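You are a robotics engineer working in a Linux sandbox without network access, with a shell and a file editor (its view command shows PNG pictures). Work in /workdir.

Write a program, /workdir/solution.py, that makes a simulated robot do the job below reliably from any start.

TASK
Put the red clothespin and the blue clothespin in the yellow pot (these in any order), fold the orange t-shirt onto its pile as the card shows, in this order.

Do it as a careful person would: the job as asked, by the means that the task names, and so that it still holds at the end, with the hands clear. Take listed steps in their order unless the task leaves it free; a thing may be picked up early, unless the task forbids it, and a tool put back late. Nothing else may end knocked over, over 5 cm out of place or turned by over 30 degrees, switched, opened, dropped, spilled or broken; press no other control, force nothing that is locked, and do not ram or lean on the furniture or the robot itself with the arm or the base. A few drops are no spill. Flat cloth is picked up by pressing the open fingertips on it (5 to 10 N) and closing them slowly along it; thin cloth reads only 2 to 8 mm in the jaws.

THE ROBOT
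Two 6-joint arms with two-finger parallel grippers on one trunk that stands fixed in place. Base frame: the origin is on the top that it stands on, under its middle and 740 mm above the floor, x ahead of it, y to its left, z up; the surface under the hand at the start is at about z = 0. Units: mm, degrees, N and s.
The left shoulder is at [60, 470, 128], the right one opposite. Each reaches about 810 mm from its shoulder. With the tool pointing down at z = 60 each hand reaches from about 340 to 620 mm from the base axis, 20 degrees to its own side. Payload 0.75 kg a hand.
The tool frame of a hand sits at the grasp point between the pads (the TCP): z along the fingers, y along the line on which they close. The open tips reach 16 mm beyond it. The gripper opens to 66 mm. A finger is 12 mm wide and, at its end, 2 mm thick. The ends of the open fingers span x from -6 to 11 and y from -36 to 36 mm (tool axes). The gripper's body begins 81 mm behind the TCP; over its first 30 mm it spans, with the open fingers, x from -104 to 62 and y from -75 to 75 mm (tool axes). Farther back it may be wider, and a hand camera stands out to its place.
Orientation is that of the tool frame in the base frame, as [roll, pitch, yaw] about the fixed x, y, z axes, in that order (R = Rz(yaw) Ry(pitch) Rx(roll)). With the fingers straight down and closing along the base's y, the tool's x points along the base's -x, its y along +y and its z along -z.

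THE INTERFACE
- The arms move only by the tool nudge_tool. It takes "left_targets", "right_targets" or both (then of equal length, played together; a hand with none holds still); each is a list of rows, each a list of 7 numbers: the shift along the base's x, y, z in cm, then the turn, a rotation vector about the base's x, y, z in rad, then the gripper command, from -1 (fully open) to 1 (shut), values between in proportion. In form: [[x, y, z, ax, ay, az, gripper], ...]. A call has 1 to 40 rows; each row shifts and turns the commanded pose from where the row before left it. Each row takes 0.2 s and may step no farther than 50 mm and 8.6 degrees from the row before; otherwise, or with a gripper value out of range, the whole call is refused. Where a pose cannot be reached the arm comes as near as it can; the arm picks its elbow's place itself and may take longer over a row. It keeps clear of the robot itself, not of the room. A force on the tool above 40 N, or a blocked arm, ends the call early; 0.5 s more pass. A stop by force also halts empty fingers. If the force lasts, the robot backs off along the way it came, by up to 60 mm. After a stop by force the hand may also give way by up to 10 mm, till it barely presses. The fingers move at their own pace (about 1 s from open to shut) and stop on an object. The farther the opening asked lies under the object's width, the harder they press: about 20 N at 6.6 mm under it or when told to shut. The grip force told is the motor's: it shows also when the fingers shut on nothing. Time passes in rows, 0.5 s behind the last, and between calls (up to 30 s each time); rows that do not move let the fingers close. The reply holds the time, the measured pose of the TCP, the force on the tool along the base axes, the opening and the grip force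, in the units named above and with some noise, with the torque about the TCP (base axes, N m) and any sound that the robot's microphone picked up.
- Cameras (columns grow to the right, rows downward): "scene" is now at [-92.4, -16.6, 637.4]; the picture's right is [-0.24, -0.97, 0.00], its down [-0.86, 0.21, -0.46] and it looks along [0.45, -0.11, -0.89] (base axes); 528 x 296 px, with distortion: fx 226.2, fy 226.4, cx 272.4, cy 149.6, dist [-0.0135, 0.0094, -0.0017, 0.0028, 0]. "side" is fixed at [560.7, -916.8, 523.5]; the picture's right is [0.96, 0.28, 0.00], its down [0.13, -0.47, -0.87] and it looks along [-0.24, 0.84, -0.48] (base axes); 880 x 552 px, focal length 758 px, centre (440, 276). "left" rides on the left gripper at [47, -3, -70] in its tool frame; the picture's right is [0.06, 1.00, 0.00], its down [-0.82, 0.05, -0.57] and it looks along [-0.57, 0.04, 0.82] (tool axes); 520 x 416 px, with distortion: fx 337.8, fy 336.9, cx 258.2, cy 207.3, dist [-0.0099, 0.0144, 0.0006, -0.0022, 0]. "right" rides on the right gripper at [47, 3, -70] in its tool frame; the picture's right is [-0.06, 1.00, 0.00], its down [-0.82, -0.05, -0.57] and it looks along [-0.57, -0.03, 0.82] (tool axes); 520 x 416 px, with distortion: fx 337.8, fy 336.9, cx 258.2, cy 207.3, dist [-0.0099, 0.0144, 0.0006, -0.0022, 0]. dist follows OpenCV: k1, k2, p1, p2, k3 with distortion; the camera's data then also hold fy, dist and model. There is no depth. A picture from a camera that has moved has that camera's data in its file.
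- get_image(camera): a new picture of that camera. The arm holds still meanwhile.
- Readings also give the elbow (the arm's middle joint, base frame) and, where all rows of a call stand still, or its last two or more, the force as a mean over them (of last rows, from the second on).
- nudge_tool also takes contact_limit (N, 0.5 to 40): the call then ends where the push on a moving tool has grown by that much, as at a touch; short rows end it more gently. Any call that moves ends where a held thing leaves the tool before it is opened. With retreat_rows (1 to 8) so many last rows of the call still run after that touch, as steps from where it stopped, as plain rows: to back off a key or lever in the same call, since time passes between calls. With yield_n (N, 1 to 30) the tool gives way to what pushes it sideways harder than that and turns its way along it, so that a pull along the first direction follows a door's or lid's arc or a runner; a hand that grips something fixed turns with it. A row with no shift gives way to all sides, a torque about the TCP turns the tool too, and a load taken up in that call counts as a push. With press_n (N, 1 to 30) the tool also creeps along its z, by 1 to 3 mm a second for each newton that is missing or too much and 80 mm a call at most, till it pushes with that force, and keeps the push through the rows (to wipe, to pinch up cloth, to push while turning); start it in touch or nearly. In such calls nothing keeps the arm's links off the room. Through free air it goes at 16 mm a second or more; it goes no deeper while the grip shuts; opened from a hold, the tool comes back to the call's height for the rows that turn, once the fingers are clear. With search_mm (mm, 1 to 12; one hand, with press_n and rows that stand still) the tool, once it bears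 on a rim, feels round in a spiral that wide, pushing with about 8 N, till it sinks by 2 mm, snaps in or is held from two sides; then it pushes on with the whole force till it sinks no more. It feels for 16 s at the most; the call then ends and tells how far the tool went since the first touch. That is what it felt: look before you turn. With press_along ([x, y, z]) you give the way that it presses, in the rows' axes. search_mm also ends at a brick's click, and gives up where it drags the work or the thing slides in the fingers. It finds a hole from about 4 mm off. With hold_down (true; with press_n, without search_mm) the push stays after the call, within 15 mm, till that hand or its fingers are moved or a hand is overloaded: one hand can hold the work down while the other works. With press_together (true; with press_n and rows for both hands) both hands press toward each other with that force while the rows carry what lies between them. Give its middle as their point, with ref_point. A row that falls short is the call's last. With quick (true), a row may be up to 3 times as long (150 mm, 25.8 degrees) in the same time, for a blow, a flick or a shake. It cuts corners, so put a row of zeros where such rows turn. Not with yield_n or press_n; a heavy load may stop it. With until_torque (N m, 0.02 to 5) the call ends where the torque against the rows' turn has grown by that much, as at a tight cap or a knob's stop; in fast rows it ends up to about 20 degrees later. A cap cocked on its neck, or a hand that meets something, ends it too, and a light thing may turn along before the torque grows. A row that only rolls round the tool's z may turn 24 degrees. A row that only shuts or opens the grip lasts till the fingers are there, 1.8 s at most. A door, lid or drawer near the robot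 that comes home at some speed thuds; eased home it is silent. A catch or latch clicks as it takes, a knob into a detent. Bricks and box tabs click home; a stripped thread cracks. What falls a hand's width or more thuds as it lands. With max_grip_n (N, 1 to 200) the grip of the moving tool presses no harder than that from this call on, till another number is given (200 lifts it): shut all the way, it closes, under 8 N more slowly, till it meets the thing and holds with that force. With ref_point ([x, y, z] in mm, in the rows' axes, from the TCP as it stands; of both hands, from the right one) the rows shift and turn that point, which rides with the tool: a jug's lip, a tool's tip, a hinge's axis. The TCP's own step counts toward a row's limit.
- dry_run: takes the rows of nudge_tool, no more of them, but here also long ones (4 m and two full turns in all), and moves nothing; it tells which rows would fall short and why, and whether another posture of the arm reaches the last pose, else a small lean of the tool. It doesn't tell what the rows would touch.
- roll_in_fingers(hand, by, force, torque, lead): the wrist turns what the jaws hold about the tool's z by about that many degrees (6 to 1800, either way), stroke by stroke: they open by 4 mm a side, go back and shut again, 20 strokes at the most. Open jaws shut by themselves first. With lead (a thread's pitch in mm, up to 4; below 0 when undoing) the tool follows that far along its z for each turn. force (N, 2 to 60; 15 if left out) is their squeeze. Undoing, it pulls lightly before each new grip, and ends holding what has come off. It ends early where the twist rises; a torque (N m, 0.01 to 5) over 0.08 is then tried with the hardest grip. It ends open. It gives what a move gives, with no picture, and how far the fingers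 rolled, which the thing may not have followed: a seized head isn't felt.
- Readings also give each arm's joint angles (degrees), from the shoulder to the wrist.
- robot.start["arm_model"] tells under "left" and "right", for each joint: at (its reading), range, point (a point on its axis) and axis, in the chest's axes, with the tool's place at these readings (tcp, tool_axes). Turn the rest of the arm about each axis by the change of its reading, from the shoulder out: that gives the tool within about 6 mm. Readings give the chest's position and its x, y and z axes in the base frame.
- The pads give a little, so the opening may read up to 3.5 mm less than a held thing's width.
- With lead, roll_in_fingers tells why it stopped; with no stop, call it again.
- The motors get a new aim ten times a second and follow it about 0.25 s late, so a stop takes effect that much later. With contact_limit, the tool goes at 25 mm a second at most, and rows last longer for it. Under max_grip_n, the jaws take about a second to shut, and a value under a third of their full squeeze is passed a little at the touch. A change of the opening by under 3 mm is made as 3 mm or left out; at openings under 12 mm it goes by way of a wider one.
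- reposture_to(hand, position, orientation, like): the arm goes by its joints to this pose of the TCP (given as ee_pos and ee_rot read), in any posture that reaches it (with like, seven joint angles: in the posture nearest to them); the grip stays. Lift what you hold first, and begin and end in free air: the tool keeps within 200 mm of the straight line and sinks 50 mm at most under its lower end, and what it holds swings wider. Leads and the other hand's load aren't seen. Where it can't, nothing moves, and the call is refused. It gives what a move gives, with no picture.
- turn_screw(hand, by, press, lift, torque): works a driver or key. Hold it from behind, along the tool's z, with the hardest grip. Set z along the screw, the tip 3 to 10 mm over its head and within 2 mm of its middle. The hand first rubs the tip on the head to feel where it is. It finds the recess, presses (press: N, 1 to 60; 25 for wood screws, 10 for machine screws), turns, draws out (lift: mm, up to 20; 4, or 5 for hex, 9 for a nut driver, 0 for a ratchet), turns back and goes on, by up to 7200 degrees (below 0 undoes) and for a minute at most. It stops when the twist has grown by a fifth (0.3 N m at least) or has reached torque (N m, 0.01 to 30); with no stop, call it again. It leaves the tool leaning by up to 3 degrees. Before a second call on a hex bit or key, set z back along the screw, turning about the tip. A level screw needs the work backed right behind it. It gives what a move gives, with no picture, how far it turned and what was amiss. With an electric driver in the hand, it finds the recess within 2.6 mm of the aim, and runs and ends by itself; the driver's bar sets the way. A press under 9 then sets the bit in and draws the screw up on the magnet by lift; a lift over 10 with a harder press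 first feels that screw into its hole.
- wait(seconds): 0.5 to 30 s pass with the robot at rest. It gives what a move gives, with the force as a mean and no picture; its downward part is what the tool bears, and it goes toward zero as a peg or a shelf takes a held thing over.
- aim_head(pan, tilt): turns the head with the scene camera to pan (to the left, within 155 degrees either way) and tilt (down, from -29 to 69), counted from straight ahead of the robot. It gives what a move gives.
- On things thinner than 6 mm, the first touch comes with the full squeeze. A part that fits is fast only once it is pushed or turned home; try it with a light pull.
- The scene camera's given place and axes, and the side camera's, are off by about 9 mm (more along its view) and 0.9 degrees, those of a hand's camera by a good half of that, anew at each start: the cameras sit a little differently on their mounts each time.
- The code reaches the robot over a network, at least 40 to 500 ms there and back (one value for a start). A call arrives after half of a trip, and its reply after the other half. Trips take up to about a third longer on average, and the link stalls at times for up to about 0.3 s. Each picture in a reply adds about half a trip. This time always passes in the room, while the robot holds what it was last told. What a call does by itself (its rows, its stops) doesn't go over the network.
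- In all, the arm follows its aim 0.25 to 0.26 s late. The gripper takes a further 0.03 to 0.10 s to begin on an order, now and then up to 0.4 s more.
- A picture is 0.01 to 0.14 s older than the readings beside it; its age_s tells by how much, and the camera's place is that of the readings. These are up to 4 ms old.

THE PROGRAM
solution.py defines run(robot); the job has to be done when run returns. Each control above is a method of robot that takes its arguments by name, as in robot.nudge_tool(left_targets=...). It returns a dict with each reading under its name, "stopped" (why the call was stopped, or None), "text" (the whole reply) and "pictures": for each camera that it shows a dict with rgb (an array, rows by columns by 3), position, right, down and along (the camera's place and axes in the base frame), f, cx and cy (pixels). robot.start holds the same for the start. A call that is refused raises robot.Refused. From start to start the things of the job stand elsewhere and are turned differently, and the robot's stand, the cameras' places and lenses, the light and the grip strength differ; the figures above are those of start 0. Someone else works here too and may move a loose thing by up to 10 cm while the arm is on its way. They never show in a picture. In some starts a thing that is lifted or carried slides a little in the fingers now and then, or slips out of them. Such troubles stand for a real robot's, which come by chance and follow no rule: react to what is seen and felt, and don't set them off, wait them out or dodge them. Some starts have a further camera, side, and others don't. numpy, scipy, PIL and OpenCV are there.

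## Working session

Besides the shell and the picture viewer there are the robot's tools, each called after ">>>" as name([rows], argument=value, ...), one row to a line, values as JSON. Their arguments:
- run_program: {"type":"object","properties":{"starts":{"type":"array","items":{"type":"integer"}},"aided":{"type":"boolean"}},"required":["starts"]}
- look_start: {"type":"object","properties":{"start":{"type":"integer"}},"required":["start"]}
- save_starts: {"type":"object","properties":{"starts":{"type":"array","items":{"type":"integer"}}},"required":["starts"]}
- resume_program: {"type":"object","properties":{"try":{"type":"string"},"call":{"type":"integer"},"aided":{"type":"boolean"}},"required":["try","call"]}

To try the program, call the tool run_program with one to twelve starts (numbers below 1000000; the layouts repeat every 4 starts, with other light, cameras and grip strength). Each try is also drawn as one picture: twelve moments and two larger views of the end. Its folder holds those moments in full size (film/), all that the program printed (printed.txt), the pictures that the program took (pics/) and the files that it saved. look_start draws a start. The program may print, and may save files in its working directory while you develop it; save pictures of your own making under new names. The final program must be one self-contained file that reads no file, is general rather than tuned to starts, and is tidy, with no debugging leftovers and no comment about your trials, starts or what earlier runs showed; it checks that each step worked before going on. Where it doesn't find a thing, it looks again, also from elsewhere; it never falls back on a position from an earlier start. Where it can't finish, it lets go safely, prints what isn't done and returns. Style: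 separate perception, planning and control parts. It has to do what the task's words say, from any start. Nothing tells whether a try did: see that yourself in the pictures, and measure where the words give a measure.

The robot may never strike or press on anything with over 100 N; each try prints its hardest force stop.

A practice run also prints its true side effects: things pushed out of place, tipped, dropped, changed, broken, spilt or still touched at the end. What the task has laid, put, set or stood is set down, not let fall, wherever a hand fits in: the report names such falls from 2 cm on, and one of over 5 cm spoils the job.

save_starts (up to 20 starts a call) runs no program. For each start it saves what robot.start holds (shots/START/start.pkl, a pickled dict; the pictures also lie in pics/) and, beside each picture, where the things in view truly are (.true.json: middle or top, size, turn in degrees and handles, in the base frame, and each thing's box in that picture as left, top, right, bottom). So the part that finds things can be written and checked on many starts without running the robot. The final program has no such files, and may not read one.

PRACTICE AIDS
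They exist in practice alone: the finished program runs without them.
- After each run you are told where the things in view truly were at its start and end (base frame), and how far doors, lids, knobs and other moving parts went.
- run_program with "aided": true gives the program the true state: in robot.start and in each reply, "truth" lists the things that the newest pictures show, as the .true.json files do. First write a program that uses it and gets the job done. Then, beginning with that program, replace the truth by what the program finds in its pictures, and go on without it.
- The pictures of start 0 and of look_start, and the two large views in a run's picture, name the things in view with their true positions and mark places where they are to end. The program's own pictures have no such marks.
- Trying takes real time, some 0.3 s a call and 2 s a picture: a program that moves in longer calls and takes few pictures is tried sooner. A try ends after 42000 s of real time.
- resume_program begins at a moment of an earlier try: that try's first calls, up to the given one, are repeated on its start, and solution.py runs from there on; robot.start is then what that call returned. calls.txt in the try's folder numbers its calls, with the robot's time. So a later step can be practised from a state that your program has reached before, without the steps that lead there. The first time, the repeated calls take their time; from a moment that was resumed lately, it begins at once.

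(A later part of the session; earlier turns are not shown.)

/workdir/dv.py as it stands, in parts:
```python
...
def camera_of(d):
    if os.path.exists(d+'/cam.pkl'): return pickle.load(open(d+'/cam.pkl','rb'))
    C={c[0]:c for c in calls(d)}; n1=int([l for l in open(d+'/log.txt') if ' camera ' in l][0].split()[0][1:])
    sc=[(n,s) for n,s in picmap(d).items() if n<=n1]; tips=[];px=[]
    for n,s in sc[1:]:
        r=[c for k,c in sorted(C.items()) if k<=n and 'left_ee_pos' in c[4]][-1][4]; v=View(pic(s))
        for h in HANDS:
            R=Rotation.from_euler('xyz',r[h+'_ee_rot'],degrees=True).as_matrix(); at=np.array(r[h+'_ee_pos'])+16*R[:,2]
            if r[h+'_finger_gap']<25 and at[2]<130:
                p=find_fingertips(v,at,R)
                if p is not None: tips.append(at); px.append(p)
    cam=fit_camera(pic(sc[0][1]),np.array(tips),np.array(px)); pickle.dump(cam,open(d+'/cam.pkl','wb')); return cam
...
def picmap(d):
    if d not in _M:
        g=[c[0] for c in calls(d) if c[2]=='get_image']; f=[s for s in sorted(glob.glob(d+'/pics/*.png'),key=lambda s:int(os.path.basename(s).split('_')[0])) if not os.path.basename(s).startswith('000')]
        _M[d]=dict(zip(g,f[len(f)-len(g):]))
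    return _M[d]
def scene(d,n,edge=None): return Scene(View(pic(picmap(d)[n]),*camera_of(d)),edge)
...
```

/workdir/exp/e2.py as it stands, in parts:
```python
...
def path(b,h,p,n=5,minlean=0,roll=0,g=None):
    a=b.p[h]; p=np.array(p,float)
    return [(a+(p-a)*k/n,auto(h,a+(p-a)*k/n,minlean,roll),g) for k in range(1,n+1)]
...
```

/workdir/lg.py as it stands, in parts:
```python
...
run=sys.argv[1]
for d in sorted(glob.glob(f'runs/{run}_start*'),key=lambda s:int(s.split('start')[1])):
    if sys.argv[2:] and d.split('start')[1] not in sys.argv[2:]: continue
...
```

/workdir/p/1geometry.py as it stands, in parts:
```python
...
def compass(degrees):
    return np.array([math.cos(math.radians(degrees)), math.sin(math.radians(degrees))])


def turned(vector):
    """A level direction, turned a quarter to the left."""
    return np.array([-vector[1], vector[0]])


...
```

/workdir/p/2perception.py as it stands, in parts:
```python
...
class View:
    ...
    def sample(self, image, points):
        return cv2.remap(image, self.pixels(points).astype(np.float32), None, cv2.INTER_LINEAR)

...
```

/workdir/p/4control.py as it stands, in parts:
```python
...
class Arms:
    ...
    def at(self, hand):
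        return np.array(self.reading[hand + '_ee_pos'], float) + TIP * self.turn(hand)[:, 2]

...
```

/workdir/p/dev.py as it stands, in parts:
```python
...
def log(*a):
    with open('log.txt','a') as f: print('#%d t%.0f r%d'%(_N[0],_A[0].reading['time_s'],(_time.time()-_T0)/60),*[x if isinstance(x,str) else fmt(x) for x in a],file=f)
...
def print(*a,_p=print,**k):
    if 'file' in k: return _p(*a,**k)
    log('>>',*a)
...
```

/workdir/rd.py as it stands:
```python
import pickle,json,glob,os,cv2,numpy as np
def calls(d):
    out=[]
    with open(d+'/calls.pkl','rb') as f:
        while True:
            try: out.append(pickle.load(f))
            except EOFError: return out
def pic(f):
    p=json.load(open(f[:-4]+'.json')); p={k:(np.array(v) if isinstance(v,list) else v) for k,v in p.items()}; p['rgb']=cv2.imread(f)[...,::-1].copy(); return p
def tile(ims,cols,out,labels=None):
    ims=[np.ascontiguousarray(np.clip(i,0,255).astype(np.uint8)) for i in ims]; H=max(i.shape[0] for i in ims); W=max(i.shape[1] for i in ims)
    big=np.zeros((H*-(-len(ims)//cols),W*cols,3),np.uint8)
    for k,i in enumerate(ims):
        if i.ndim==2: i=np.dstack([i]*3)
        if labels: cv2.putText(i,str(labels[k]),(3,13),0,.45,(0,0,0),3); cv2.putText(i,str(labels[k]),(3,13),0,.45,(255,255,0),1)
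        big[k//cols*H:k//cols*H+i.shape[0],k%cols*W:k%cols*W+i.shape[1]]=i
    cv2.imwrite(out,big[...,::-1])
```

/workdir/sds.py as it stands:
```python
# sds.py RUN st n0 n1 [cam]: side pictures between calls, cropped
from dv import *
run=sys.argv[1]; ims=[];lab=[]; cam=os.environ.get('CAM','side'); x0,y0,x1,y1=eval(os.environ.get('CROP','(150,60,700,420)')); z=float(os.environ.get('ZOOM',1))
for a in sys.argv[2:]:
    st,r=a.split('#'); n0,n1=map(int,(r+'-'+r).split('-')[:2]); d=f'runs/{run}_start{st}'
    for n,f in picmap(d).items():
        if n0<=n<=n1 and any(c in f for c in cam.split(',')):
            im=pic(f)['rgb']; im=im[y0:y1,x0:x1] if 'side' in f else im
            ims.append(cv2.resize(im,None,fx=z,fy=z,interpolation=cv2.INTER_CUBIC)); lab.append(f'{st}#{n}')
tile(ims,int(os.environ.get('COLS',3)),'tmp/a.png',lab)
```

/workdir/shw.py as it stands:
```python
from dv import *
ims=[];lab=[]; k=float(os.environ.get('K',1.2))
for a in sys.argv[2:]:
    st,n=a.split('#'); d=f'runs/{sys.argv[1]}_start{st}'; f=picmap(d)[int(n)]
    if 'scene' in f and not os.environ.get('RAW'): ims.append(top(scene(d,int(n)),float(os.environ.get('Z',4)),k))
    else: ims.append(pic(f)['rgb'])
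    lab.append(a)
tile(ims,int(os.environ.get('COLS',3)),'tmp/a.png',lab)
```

View /workdir/tmp/a.png

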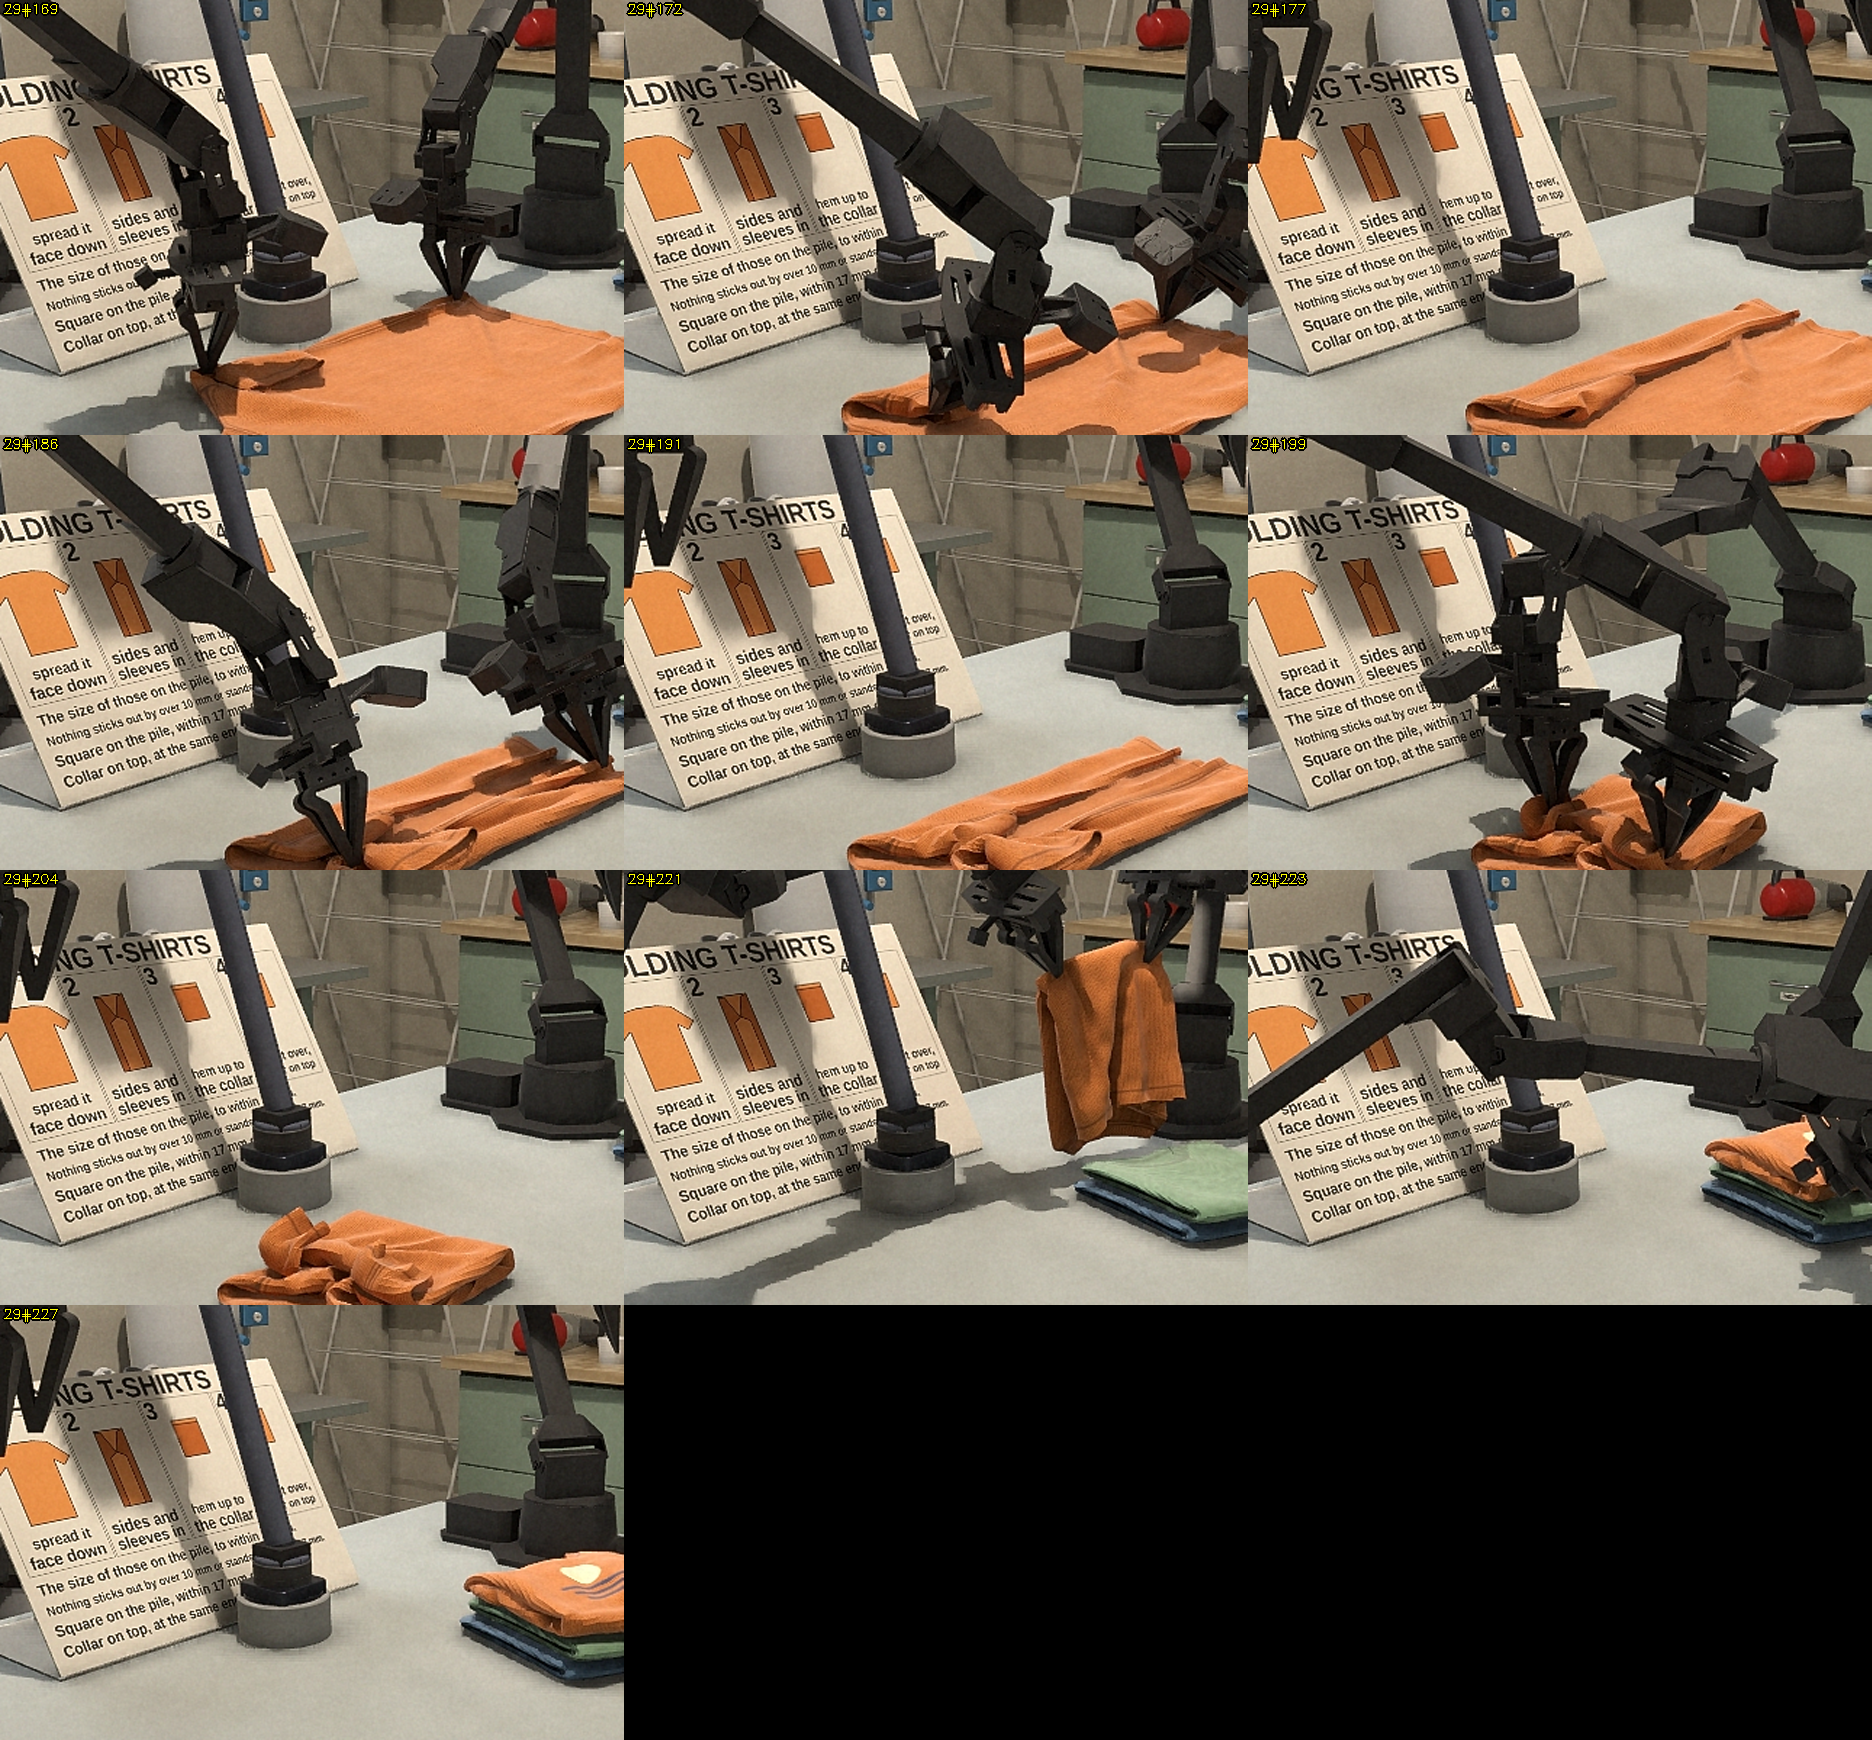

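```bash
cd /workdir && CROP="(440,130,760,340)" ZOOM=1.5 COLS=4 ./py sds.py 022 24#165-175 25#197-205 26#228-236 28#226-234 29#221-228; ls runs/022_start25 runs/022_start25/film
```

```text
runs/022_start25:
calls.pkl
calls.txt
cam.pkl
film
film.png
log.txt
pics
printed.txt
solution.py

runs/022_start25/film:
00_0s.png
01_21s.png
02_47s.png
03_71s.png
04_105s.png
05_149s.png
06_212s.png
07_244s.png
08_288s.png
09_303s.png
10_340s.png
11_373s.png
```

View /workdir/tmp/a.png

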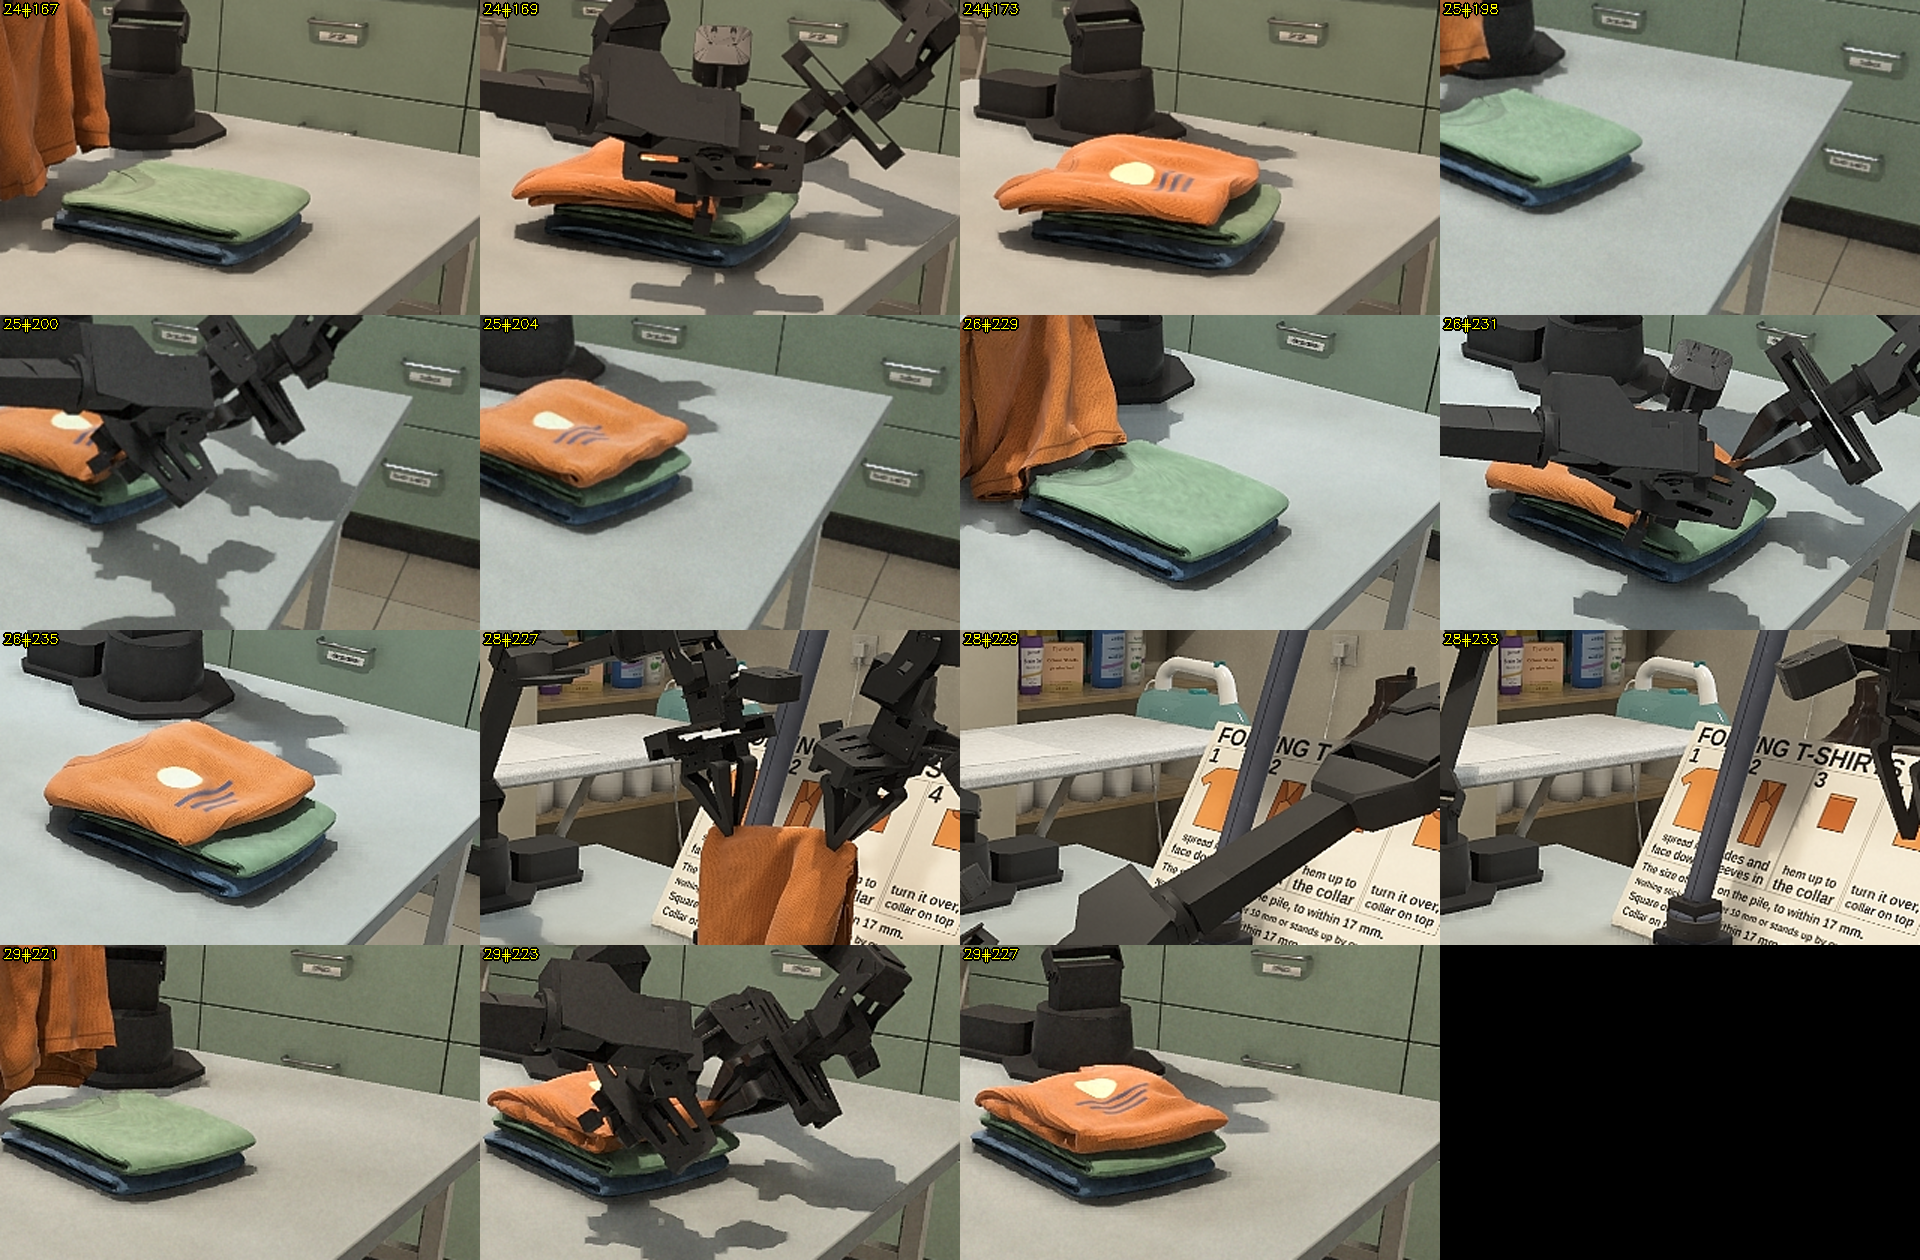

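```bash
cd /workdir && ./py - <<'E'
from dv import *
for st in (24,25,26,28,29):
    C=calls(f'runs/022_start{st}'); T={}
    for c in C:
        for t in c[4].get('truth') or []: T[t['name']]=t
    if st==29: print(T['orange t-shirt']); print(T['folded green t-shirt']); print(T['folded blue t-shirt'])
    o=T['orange t-shirt']; g=T['folded green t-shirt']
    print(st,{k:v for k,v in o.items() if k in('size','top_z','centre','yaw')},g['centre'],g['yaw'])
E
cat runs/022_start29/printed.txt | head
```

```text
24 {'centre': [288.0, 403.0, 54.0], 'top_z': 77.0} [309.0, 413.0, 31.0] 102.0
25 {'centre': [321.0, 417.0, 57.0], 'top_z': 79.0} [326.0, 421.0, 31.0] 74.0
26 {'centre': [332.0, 420.0, 56.0], 'top_z': 87.0} [362.0, 416.0, 31.0] 80.0
28 {'centre': [293.0, 408.0, 56.0], 'top_z': 79.0} [312.0, 404.0, 31.0] 86.0
{'name': 'orange t-shirt', 'centre': [356.0, 396.0, 58.0], 'corners': [[488.0, 401.0, 56.0], [293.0, 533.0, 51.0], [217.0, 403.0, 39.0], [376.0, 271.0, 58.0]], 'top_z': 83.0, 'own_corners': [[243.0, 390.0, 43.0], [348.0, 474.0, 52.0], [351.0, 484.0, 59.0], [280.0, 422.0, 55.0]], 'lies_open': 0.28, 'neck': [272.0, 484.0, 37.0]}
{'name': 'folded green t-shirt', 'centre': [356.0, 393.0, 31.0], 'size': [189.0, 229.0, 21.0], 'yaw': 53.0, 'tilt': 0, 'foot_top_z': [21.0, 42.0]}
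{'name': 'folded blue t-shirt', 'centre': [347.0, 391.0, 10.0], 'size': [189.0, 229.0, 21.0], 'yaw': 53.0, 'tilt': 0, 'foot_top_z': [-2.0, 22.0]}
29 {'centre': [356.0, 396.0, 58.0], 'top_z': 83.0} [356.0, 393.0, 31.0] 53.0
```

View /workdir/runs/022_start25/film.png

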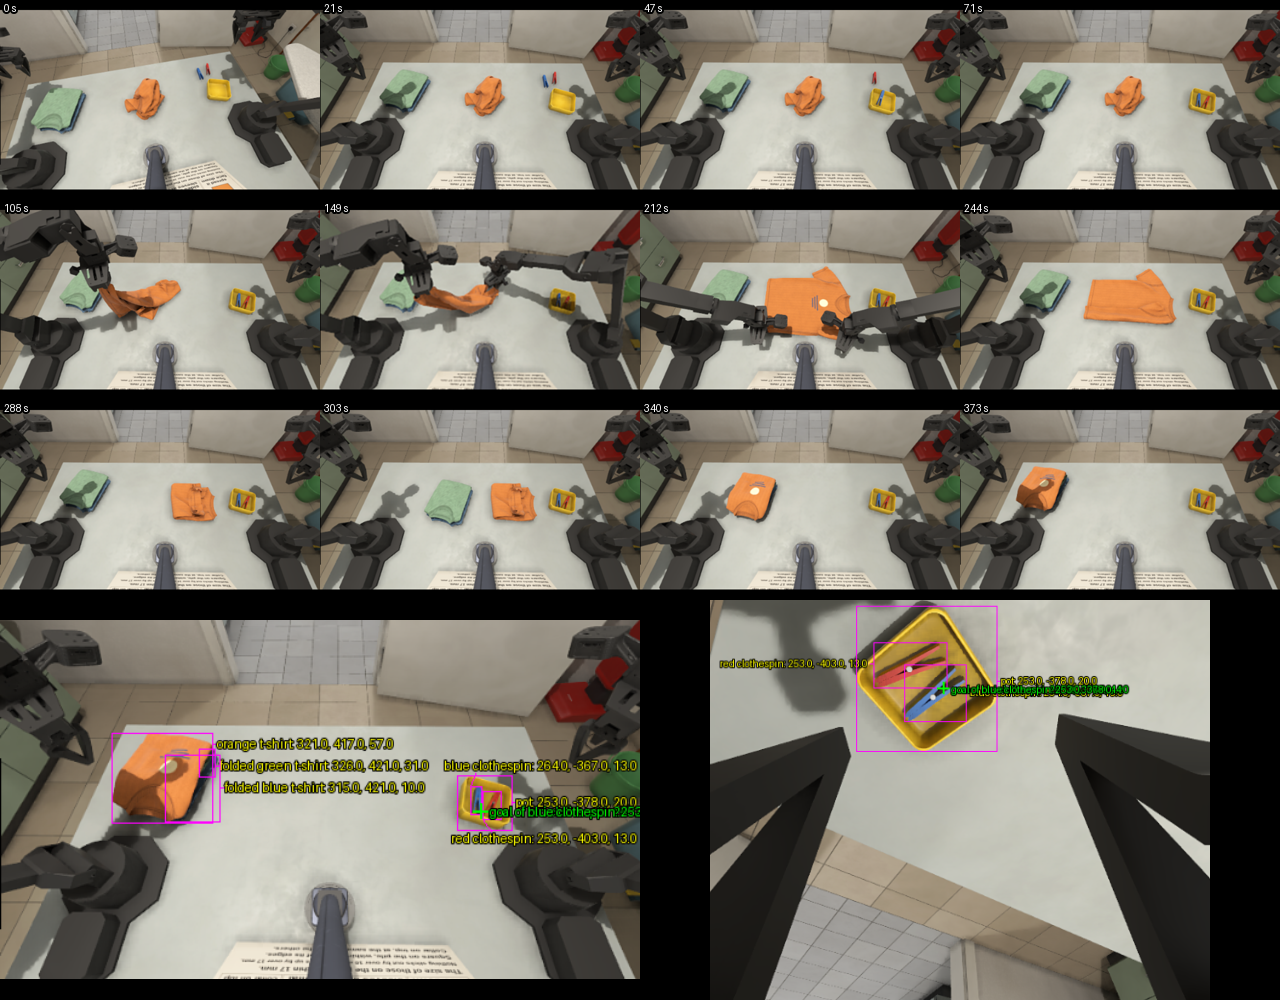

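```bash
cd /workdir && cat > onp.py <<'E'
# onp.py RUN starts: result on the pile, redrawn in the pile's frame (truth), at the dock and at the end
from dv import *
run=sys.argv[1]; ims=[];lab=[]; k=float(os.environ.get('K',.8))
for d in sorted(glob.glob(f'runs/{run}_start*'),key=lambda s:int(s.split('start')[1])):
    st=d.split('start')[1]
    if sys.argv[2:] and st not in sys.argv[2:]: continue
    on=[int(l.split()[0][1:]) for l in open(d+'/log.txt') if ' on pile ' in l]
    C=calls(d)
    for n in on:
        T={}
        for c in C:
            if c[0]<=n:
                for t in c[4].get('truth') or []: T[t['name']]=t
        s=scene(d,n); g=T['folded green t-shirt']; o=T['orange t-shirt']; ax=compass(g['yaw']-90); mid=np.array(g['centre'][:2]); B=np.array([ax,turned(ax)])
        a,b=np.mgrid[170:-170:-k,140:-140:-k]; P=mid+a[...,None]*ax+b[...,None]*turned(ax)
        im=np.ascontiguousarray(np.clip(s.view.sample(s.view.rgb,np.insert(P,2,60,-1))/s.white*215,0,255).astype(np.uint8))
        q=lambda p:tuple(map(int,((140-p[1])/k,(170-p[0])/k)))
        cv2.rectangle(im,q((110,89)),q((-110,-89)),(0,0,0),1)
        loc=lambda p:(np.array(p)[...,:2]-mid)@B.T
        for p in loc(o['corners']): cv2.circle(im,q(p),4,(0,0,255),1)
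        for p,t in zip(loc(o['own_corners']+[o['neck']]),'HHSSN'): cv2.putText(im,t,q(p+(-4,4)),0,.45,(0,0,0),1)
        print(st,n,'mid',loc(o['centre']).round(),'corners',loc(o['corners']).round().astype(int).tolist(),'top',o['top_z'],'z',o['centre'][2])
        ims.append(im); lab.append(f'{st}#{n}')
tile(ims,int(os.environ.get('COLS',5)),'tmp/a.png',lab)
E
./py onp.py 022
```

```text
24 172 mid [-21.  -3.] corners [[72, -99], [80, 85], [-126, 72], [-129, -102]] top 77.0 z 54.0
25 203 mid [-4. -4.] corners [[85, 95], [-116, 68], [-105, -103], [99, -83]] top 79.0 z 57.0
26 234 mid [-30.  -0.] corners [[83, 71], [-100, 91], [-131, -87], [38, -101]] top 87.0 z 56.0
28 232 mid [-19.   3.] corners [[71, -91], [80, 81], [-118, 74], [-127, -85]] top 79.0 z 57.0
29 226 mid [-2.  2.] corners [[101, 85], [-134, 75], [-117, -75], [88, -85]] top 83.0 z 58.0
```

View /workdir/tmp/a.png

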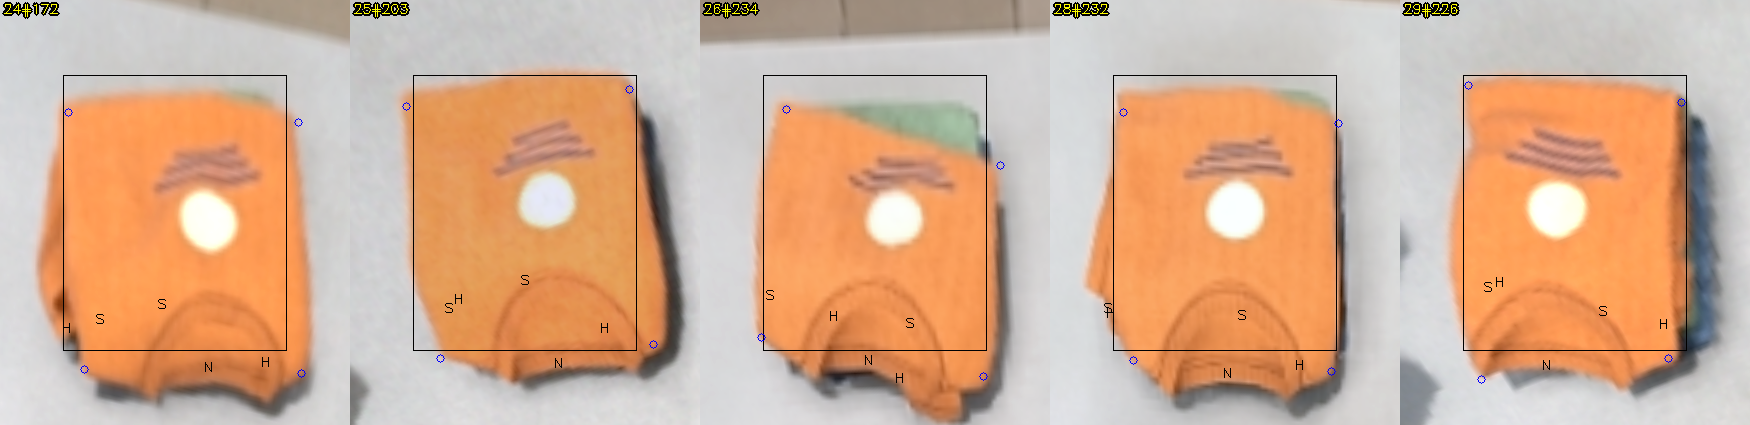

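```bash
cd /workdir && for s in 24 25 26 28 29 31 32 35; do echo "== $s"; grep -E " (pile|push) |!!" runs/022_start$s/log.txt | cut -d' ' -f1,4- | cut -c1-230 | head -14; done
```

```text
== 24
#152 pile box([302,410] 0 212x173) ([298,400,-2] [288,399,-5])
#157 push (left [305,501] [0,-1] [-7,-248])
#158 pile box([303,170] 5 212x173) ([296,165,4] [284,157,2])
#172 on pile box([303,170] 5 212x173) beyond 42
#174 pile box([303,170] 5 212x173) ([316,164,13] [305,152,10])
#179 push (right [303,78] [0,1] [0,92])
#180 pile box([303,261] 5 212x173) ([316,265,3] [302,259,1])
#185 push (left [303,170] [0,1] [0,148])
#186 pile box([296,432] 8 212x173) ([309,421,5] [295,413,3])
#191 push (left [269,520] [0,-1] [7,-22])
#192 pile box([296,419] 9 212x173) ([309,413,12] [297,401,9])
== 25
#183 pile box([324,418] -15 211x174) ([318,414,-17] [308,412,-20])
#188 push (left [335,509] [0,-1] [-29,-256])
#189 pile box([256,177] -14 211x174) ([250,177,-17] [240,177,-17])
#203 on pile box([256,177] -14 211x174) beyond 23
#205 pile box([260,176] -12 211x174) ([261,175,-19] [250,174,-19])
#210 push (right [236,88] [0,1] [22,82])
#211 pile box([284,268] -11 211x174) ([284,262,-18] [273,261,-18])
#216 push (left [260,180] [0,1] [40,150])
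#217 pile box([330,438] -12 211x174) ([327,424,-18] [316,423,-18])
#222 push (left [354,526] [0,-1] [-6,-20])
#223 pile box([329,437] -10 211x174) ([327,421,-16] [315,422,-17])
#228 push (left [353,525] [0,-1] [-5,-19])
#229 pile box([329,434] -11 211x174) ([326,421,-16] [315,421,-16])
== 26
#214 pile box([370,419] -7 207x171) ([369,414,-8] [359,417,-11])
#219 push (left [396,506] [0,-1] [-75,-257])
#220 pile box([321,159] -3 207x171) ([318,155,-5] [309,156,-6])
#234 on pile box([321,159] -3 207x171) beyond 51
#236 pile box([309,159] -5 207x171) ([326,157,-2] [316,156,-3])
#241 push (right [289,71] [0,1] [23,99])
#242 pile box([321,272] -6 207x171) ([338,263,-5] [328,266,-5])
#247 push (left [292,185] [0,1] [49,147])
#248 pile box([346,451] -20 207x171) ([365,429,-9] [354,436,-9])
#253 push (left [352,544] [0,-1] [-2,-22])
#254 pile box([346,438] -19 207x171) ([362,416,-10] [352,423,-11])
== 28
#212 pile box([310,411] -1 213x176) ([298,400,-2] [288,399,-5])
#217 push (left [315,503] [0,-1] [-15,-249])
#218 pile box([296,174] 3 213x176) ([287,169,2] [275,162,1])
#232 on pile box([296,174] 3 213x176) beyond 30
#234 pile box([293,177] 5 213x176) ([300,172,5] [288,163,4])
#239 push (right [287,83] [0,1] [6,87])
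#240 pile box([290,279] -6 213x176) ([296,265,2] [284,259,1])
#243   !! stopped in row 9 (left hand): the force on the tool passed its limit at 40 N (the readings are from after the stop); the commanded pose is now the measured one [] l [283,249,18] e[10,93,6] L29 g66.0
#246 pile box([305,372] -5 213x176) ([309,362,2] [297,358,1])
#251 push (left [294,280] [0,1] [4,40])
#252 pile box([310,430] -6 213x176) ([314,411,-7] [304,414,-8])
#257 push (left [312,523] [0,-1] [0,-19])
#258 pile box([310,430] -10 213x176) ([312,405,-3] [302,405,-4])
#263 push (left [316,523] [0,-1] [-1,-18])
== 29
#206 pile box([327,417] -16 210x172) ([318,414,-17] [308,412,-20])
#211 push (left [338,508] [0,-1] [-32,-255])
#212 pile box([255,185] -16 210x172) ([249,185,-17] [239,184,-17])
#226 on pile box([255,185] -16 210x172) beyond 28
#228 pile box([261,191] -21 210x172) ([261,184,-21] [251,182,-21])
#233 push (right [236,104] [0,1] [19,66])
#234 pile box([293,267] -27 210x172) ([293,260,-27] [283,255,-27])
#239 push (left [273,176] [0,1] [33,150])
#240 pile box([368,417] -35 210x172) ([364,403,-35] [355,401,-35])
#245 push (left [443,474] [-1,-1] [-20,-15])
#246 pile box([361,407] -37 210x172) ([356,393,-37] [347,391,-37])
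== 31
#238 pile box([343,465] 3 214x174) ([334,453,3] [324,448,0])
#243 push (left [358,558] [0,-1] [-48,-303])
#244 pile box([352,179] 11 214x174) ([344,174,10] [335,162,9])
#256   !! None [('right', 'row 3 (row 3: joint 2 at its end (1 is at the shoulder); short by 12.0 mm and 0.0 degrees)')] l [441,260,60] e[16,3,-4] L45 g29.8 | r [448,145,66] e[-1,10,2] L79 g29.8
== 32
#165 pile box([306,412] -1 212x176) ([298,400,-2] [288,399,-5])
#170 push (left [310,505] [0,-1] [-11,-250])
#171 pile box([296,171] 3 212x176) ([290,166,3] [277,160,1])
#190 pile box([297,171] 3 212x176) ([290,166,3] [277,160,1])
#195 push (right [293,79] [0,1] [4,91])
#196 pile box([303,270] 0 212x176) ([295,263,-1] [285,259,-2])
#201 push (left [301,178] [0,1] [4,142])
#202 pile box([304,429] 0 212x176) ([295,416,-1] [285,415,-3])
#233   !! stopped in row 4 (left hand): the held thing left the tool; the commanded pose is now the measured one [] l [360,235,102] e[-6,-7,101] L2 g0.0
== 35
#165 pile box([341,463] 3 212x173) ([334,453,3] [324,448,0])
#170 push (left [355,555] [0,-1] [-46,-301])
#171 pile box([355,177] 11 212x173) ([349,173,11] [339,161,9])
#183   !! None [('right', 'row 3 (row 3: joint 2 at its end (1 is at the shoulder); short by 11.0 mm and 5.0 degrees)')] l [442,259,62] e[21,5,-2] L45 g30.2 | r [453,142,63] e[7,10,-1] L79 g29.5
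#186 pile box([363,178] 8 212x173) ([359,178,4] [347,170,2])
#191 push (right [371,87] [0,1] [-7,83])
#192 pile box([352,258] 20 212x173) ([348,252,7] [336,242,5])
#197 push (left [359,164] [0,1] [-15,203])
#198 pile box([301,465] -38 212x173) ([295,460,42] [288,455,39])
#199   !! None [('left ', "row 11 (row 11: the arm would meet the robot's body; short by 24.0 mm and 0.0 degrees)")] l [211,386,56] e[11,-14,-229] L31 g66.0
#202 pile box([301,465] -38 212x173) ([295,460,42] [288,455,39])
#203   !! None [('left ', "row 10 (row 10: the arm would meet the robot's body; short by 7.0 mm and 0.0 degrees)")] l [202,390,73] e[2,-10,-212] L31 g66.0
#206 pile box([301,465] -38 212x173) ([295,460,42] [288,455,39])
#207   !! None [('left ', "row 10 (row 10: the arm would meet the robot's body; short by 6.0 mm and 0.0 degrees)")] l [206,390,66] e[6,-10,-219] L32 g66.0
```

```bash
cd /workdir && for s in 24 25 26 27 28 29 30 31 32 33 34 35; do grep -E " (pin|in pot) " runs/022_start$s/log.txt | cut -d' ' -f1,4- | cut -c1-150 | head -5| sed "s/^/$s /"; done
```

```text
24 #26 pin blue box([407,-345] 178 78x20) (2 1) r [396,-338,1] e[-1,-3,-3] L0 g13.3
24 #38 in pot blue True box([272,-341] 11 112x113) ([259,-334,20] [261,-326,13])
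24 #47 pin red box([414,-401] 164 77x19) (-13 2) r [401,-396,2] e[-2,-1,-1] L0 g13.0
24 #59 in pot red True box([272,-341] 11 111x112) ([259,-334,20] [266,-356,13])
25 #25 pin blue box([398,-334] 178 80x22) (5 3) r [379,-331,3] e[-3,1,0] L0 g14.8
25 #37 in pot blue True box([260,-388] 71 110x112) ([252,-377,20] [268,-372,30])
25 #44 pin red box([422,-393] 164 80x18) (-11 5) r [400,-386,5] e[-4,1,-2] L0 g14.8
25 #56 in pot red True box([260,-388] 70 110x110) ([253,-378,20] [253,-403,13])
26 #26 pin blue box([390,-308] 171 78x19) (-15 3) r [378,-308,3] e[-2,-1,0] L0 g14.6
26 #38 in pot blue True box([255,-354] 80 108x109) ([252,-357,20] [265,-342,13])
26 #47 pin red box([407,-368] -173 80x25) (4 2) r [398,-371,2] e[-3,0,-1] L0 g14.6
26 #59 in pot red False box([254,-354] 81 108x107) ([252,-357,20] [261,-374,13])
26 #65 in pot red True box([236,-351] 81 108x70) ([252,-357,20] [261,-374,13])
27 #26 pin blue box([341,-276] 168 71x16) (-14 0) r [334,-281,0] e[-2,-1,-1] L0 g13.8
27 #38 in pot blue True box([184,-297] 83 110x110) ([180,-294,20] [180,-276,13])
27 #47 pin red box([351,-361] -168 79x24) (12 1) r [344,-363,1] e[-3,0,0] L0 g14.0
27 #59 in pot red True box([183,-297] 83 110x110) ([180,-294,20] [180,-309,13])
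28 #26 pin blue box([395,-343] 178 81x22) (2 2) r [381,-335,2] e[-2,-1,-1] L0 g15.0
28 #38 in pot blue True box([262,-338] 10 111x110) ([259,-334,20] [266,-320,13])
28 #47 pin red box([399,-397] 162 80x20) (-13 1) r [387,-387,1] e[-2,0,-2] L0 g15.0
28 #59 in pot red False box([253,-339] 10 92x110) ([259,-334,20] [272,-351,13])
28 #65 in pot red False box([252,-339] 10 92x110) ([259,-334,20] [272,-351,13])
29 #26 pin blue box([390,-331] 178 80x21) (4 3) r [384,-329,3] e[-1,-4,2] L0 g14.1
29 #38 in pot blue True box([254,-383] 70 110x112) ([251,-377,20] [260,-365,13])
29 #47 pin red box([413,-389] 163 78x18) (-11 1) r [405,-385,1] e[-3,-1,-1] L0 g14.4
29 #59 in pot red True box([253,-383] 70 109x110) ([251,-377,20] [248,-396,13])
30 #25 pin blue box([403,-311] 172 78x18) (-14 2) r [376,-311,2] e[-1,-2,0] L0 g14.9
30 #37 in pot blue True box([267,-358] 81 110x111) ([252,-357,20] [275,-347,32])
30 #45 pin red box([422,-372] -172 82x26) (3 5) r [396,-371,5] e[-3,0,0] L0 g14.9
30 #57 in pot red True box([228,-351] 81 109x30) ([253,-356,20] [270,-377,31])
31 #26 pin blue box([342,-275] 165 79x17) (-14 1) r [332,-276,1] e[-1,1,2] L0 g13.9
31 #38 in pot blue True box([184,-297] 83 111x111) ([180,-294,20] [182,-276,13])
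31 #47 pin red box([352,-362] -168 80x25) (13 1) r [342,-365,1] e[-2,-1,1] L0 g14.3
31 #59 in pot red True box([184,-297] 83 109x110) ([180,-294,20] [181,-307,13])
32 #26 pin blue box([395,-344] 179 82x22) (2 1) r [382,-331,1] e[-1,-2,-2] L0 g14.8
32 #38 in pot blue True box([262,-340] 11 112x111) ([259,-334,20] [267,-323,13])
32 #47 pin red box([397,-399] 163 86x21) (-13 1) r [390,-382,1] e[-1,0,-3] L0 g14.6
32 #59 in pot red True box([260,-341] 10 108x111) ([259,-334,20] [271,-356,13])
33 #26 pin blue box([391,-333] 177 78x20) (4 3) r [384,-331,3] e[-2,-1,0] L0 g14.3
33 #38 in pot blue True box([253,-385] 70 110x113) ([251,-377,20] [258,-367,13])
33 #47 pin red box([414,-392] 164 80x18) (-11 1) r [407,-389,1] e[-3,-2,-2] L0 g14.3
33 #59 in pot red True box([252,-385] 70 109x112) ([251,-377,20] [246,-395,13])
34 #26 pin blue box([395,-312] 170 80x18) (-14 1) r [380,-310,1] e[-3,1,-2] L0 g14.2
34 #38 in pot blue True box([255,-356] 80 108x110) ([251,-357,20] [263,-343,13])
34 #47 pin red box([412,-373] -173 81x26) (5 1) r [402,-374,1] e[-2,2,0] L0 g14.2
34 #59 in pot red True box([255,-356] 80 108x109) ([251,-357,20] [255,-377,13])
35 #26 pin blue box([340,-277] 165 80x18) (-15 2) r [337,-281,2] e[-1,1,0] L0 g13.5
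35 #38 in pot blue True box([182,-298] 82 111x112) ([180,-294,20] [175,-277,13])
35 #47 pin red box([350,-365] -168 81x26) (12 1) r [346,-365,1] e[-4,-2,-2] L0 g14.0
35 #59 in pot red True box([182,-298] 83 111x112) ([180,-294,20] [174,-308,13])
```

```bash
cd /workdir && ./py - <<'E'
from dv import *
for st,a,b in ((35,166,170),(35,187,197),(28,241,244),(29,235,239)):
    print(st)
    for c in calls(f'runs/022_start{st}'):
        if a<=c[0]<=b and c[2]=='nudge_tool':
            h='left' if 'left_targets' in c[3] else 'right'; r=c[4]; R=Rotation.from_euler('xyz',r[h+'_ee_rot'],degrees=True).as_matrix(); at=np.array(r[h+'_ee_pos'])+16*R[:,2]
            print(' ',c[0],h[0],len(c[3][h+'_targets']),at.round(),'aim',c[5][h][0].round(),'z',R[:,2].round(2),'y',R[:,1].round(2),'F',r[h+'_ft_force'],np.round(r[h+'_joint angles']).astype(int).tolist())
E
RAW=1 COLS=3 ./py shw.py 022 35#186 35#192 35#198 26#58 28#58 30#56 2>&1 | tail -1; ./py - <<'E'
from dv import *
for st in (26,28,30): print({k:os.path.basename(v)[-9:-4] for k,v in picmap(f'runs/022_start{st}').items() if 25<k<66})
E
```

```text
35
  166 l 15 [352. 584.  22.] aim [200. 400. 285.] z [ 0.03 -0.53 -0.85] y [-1.   -0.06  0.  ] F [1.6, -0.2, 3.9] [-39, 16, 0, 115, 27, 71, 41]
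  167 l 1 [353. 585.   8.] aim [353. 585.  24.] z [ 0.03 -0.53 -0.85] y [-1.   -0.06 -0.  ] F [1.9, 0.3, 2.3] [-39, 18, 0, 115, 28, 69, 40]
  168 l 18 [302. 258.   6.] aim [354. 585.  11.] z [ 0.03 -0.52 -0.85] y [-1.   -0.06  0.  ] F [-5.1, 3.6, 1.4] [23, 2, 0, 140, 54, 36, 72]
  169 l 4 [299. 295. 141.] aim [309. 254.  12.] z [ 0.02 -0.53 -0.85] y [-1.   -0.06  0.02] F [-0.4, -0.4, -4.3] [15, -18, 0, 129, 34, 64, 94]
  170 l 11 [196. 403. 277.] aim [307. 294. 150.] z [-0.03  0.   -1.  ] y [ 0.63  0.78 -0.01] F [-0.8, 1.2, -3.5] [26, -36, 0, 109, 0, 108, -14]
35
  187 r 14 [383.  48.  22.] aim [ 200. -400.  285.] z [-0.06  0.51 -0.86] y [-0.99 -0.15 -0.02] F [1.4, 2.3, 4.3] [50, 43, 0, 67, 28, 52, -63]
  188 r 1 [376.  54.   5.] aim [375.  58.  24.] z [-0.07  0.5  -0.86] y [-0.99 -0.16 -0.02] F [-4.5, -7.1, 3.3] [52, 44, 0, 67, 28, 50, -63]
  189 r 7 [376. 154.   6.] aim [367.  68.  11.] z [-0.1   0.69 -0.72] y [-0.99 -0.14 -0.  ] F [-10.5, -15.7, 3.8] [55, 60, 0, 42, 38, 50, -62]
  190 r 4 [379. 122. 120.] aim [364. 170.  15.] z [-0.11  0.67 -0.73] y [-0.99 -0.16  0.01] F [-0.9, -0.6, -4.1] [52, 48, 0, 42, 34, 62, -56]
  191 r 11 [ 208. -404.  283.] aim [370. 130. 150.] z [-0.01 -0.02 -1.  ] y [-0.66  0.75 -0.01] F [-0.4, 0.7, -2.5] [25, -34, 0, 107, -1, 108, -16]
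  193 l 11 [377. 138.  28.] aim [200. 400. 285.] z [-0.22  0.5  -0.84] y [ 0.93  0.36 -0.03] F [2.5, -1.0, 3.2] [50, 53, 0, 47, -9, 112, -20]
  194 l 1 [370. 137.   9.] aim [370. 136.  24.] z [-0.21  0.5  -0.84] y [ 0.93  0.36 -0.02] F [1.8, -1.4, 2.1] [51, 53, 0, 51, -9, 108, -19]
  195 l 14 [350. 363.   7.] aim [363. 133.   5.] z [-0.21  0.5  -0.84] y [ 0.93  0.36 -0.02] F [7.7, -5.7, -1.0] [32, 22, 0, 108, -18, 78, -29]
  196 l 4 [362. 330. 148.] aim [344. 367.   5.] z [-0.23  0.51 -0.83] y [ 0.93  0.37 -0.04] F [-0.6, 0.2, -3.0] [35, 16, 0, 88, -17, 106, -34]
  197 l 5 [205. 397. 293.] aim [359. 330. 150.] z [-0.02 -0.01 -1.  ] y [ 0.65  0.76 -0.02] F [2.8, -1.6, 3.9] [26, -34, 0, 105, 1, 110, -15]
28
  241 l 10 [272. 159.  22.] aim [200. 400. 285.] z [ 0.06  0.53 -0.84] y [ 0.99 -0.12 -0.01] F [0.6, -1.7, 2.5] [65, 32, 0, 88, -16, 89, -28]
  242 l 1 [272. 159.  15.] aim [273. 158.  24.] z [ 0.06  0.53 -0.84] y [ 0.99 -0.12 -0.  ] F [-2.4, 3.5, 15.1] [65, 32, 0, 88, -16, 88, -27]
  243 l 10 [283. 249.  18.] aim [274. 156.  11.] z [ 0.1   0.48 -0.87] y [ 0.99 -0.16  0.03] F [-3.8, 6.5, 0.5] [58, 18, 0, 111, -21, 74, -30]
  244 l 1 [283. 248.  18.] aim [283. 249.  18.] z [ 0.1   0.48 -0.87] y [ 0.99 -0.16  0.03] F [-3.1, 6.4, 0.9] [58, 18, 0, 111, -21, 74, -30]
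29
  235 l 10 [258. 154.  22.] aim [200. 400. 285.] z [ 0.24  0.47 -0.85] y [ 0.89 -0.47 -0.01] F [0.5, -0.5, 2.8] [71, 27, 0, 95, -23, 82, -39]
  236 l 1 [258. 154.   5.] aim [259. 149.  24.] z [ 0.23  0.49 -0.84] y [ 0.89 -0.46 -0.03] F [-3.0, 8.4, 2.5] [71, 30, 0, 95, -23, 80, -39]
  237 l 10 [303. 325.  10.] aim [260. 144.  11.] z [ 0.23  0.47 -0.85] y [ 0.88 -0.47 -0.02] F [3.4, -6.4, -2.0] [52, 10, 0, 127, -33, 62, -46]
  238 l 4 [285. 294. 137.] aim [306. 326.  15.] z [ 0.23  0.49 -0.84] y [ 0.89 -0.46 -0.03] F [-0.4, 0.1, -5.6] [58, -1, 0, 113, -27, 88, -54]
  239 l 7 [197. 401. 277.] aim [288. 290. 150.] z [-0.02  0.02 -1.  ] y [0.66 0.75 0.  ] F [-0.6, 0.3, -5.2] [28, -36, 0, 109, -1, 108, -14]
{29: 'scene', 35: 'scene', 37: 'right', 39: 'scene', 40: 'scene', 42: 'right', 50: 'scene', 56: 'scene', 58: 'right', 62: 'scene', 64: 'right'}
{29: 'scene', 35: 'scene', 37: 'right', 39: 'scene', 40: 'scene', 42: 'right', 50: 'scene', 56: 'scene', 58: 'right', 62: 'scene', 64: 'right'}
{28: 'scene', 34: 'scene', 36: 'right', 38: 'scene', 39: 'scene', 41: 'right', 48: 'scene', 54: 'scene', 56: 'right', 58: 'scene', 59: 'scene', 62: 'scene'}
```

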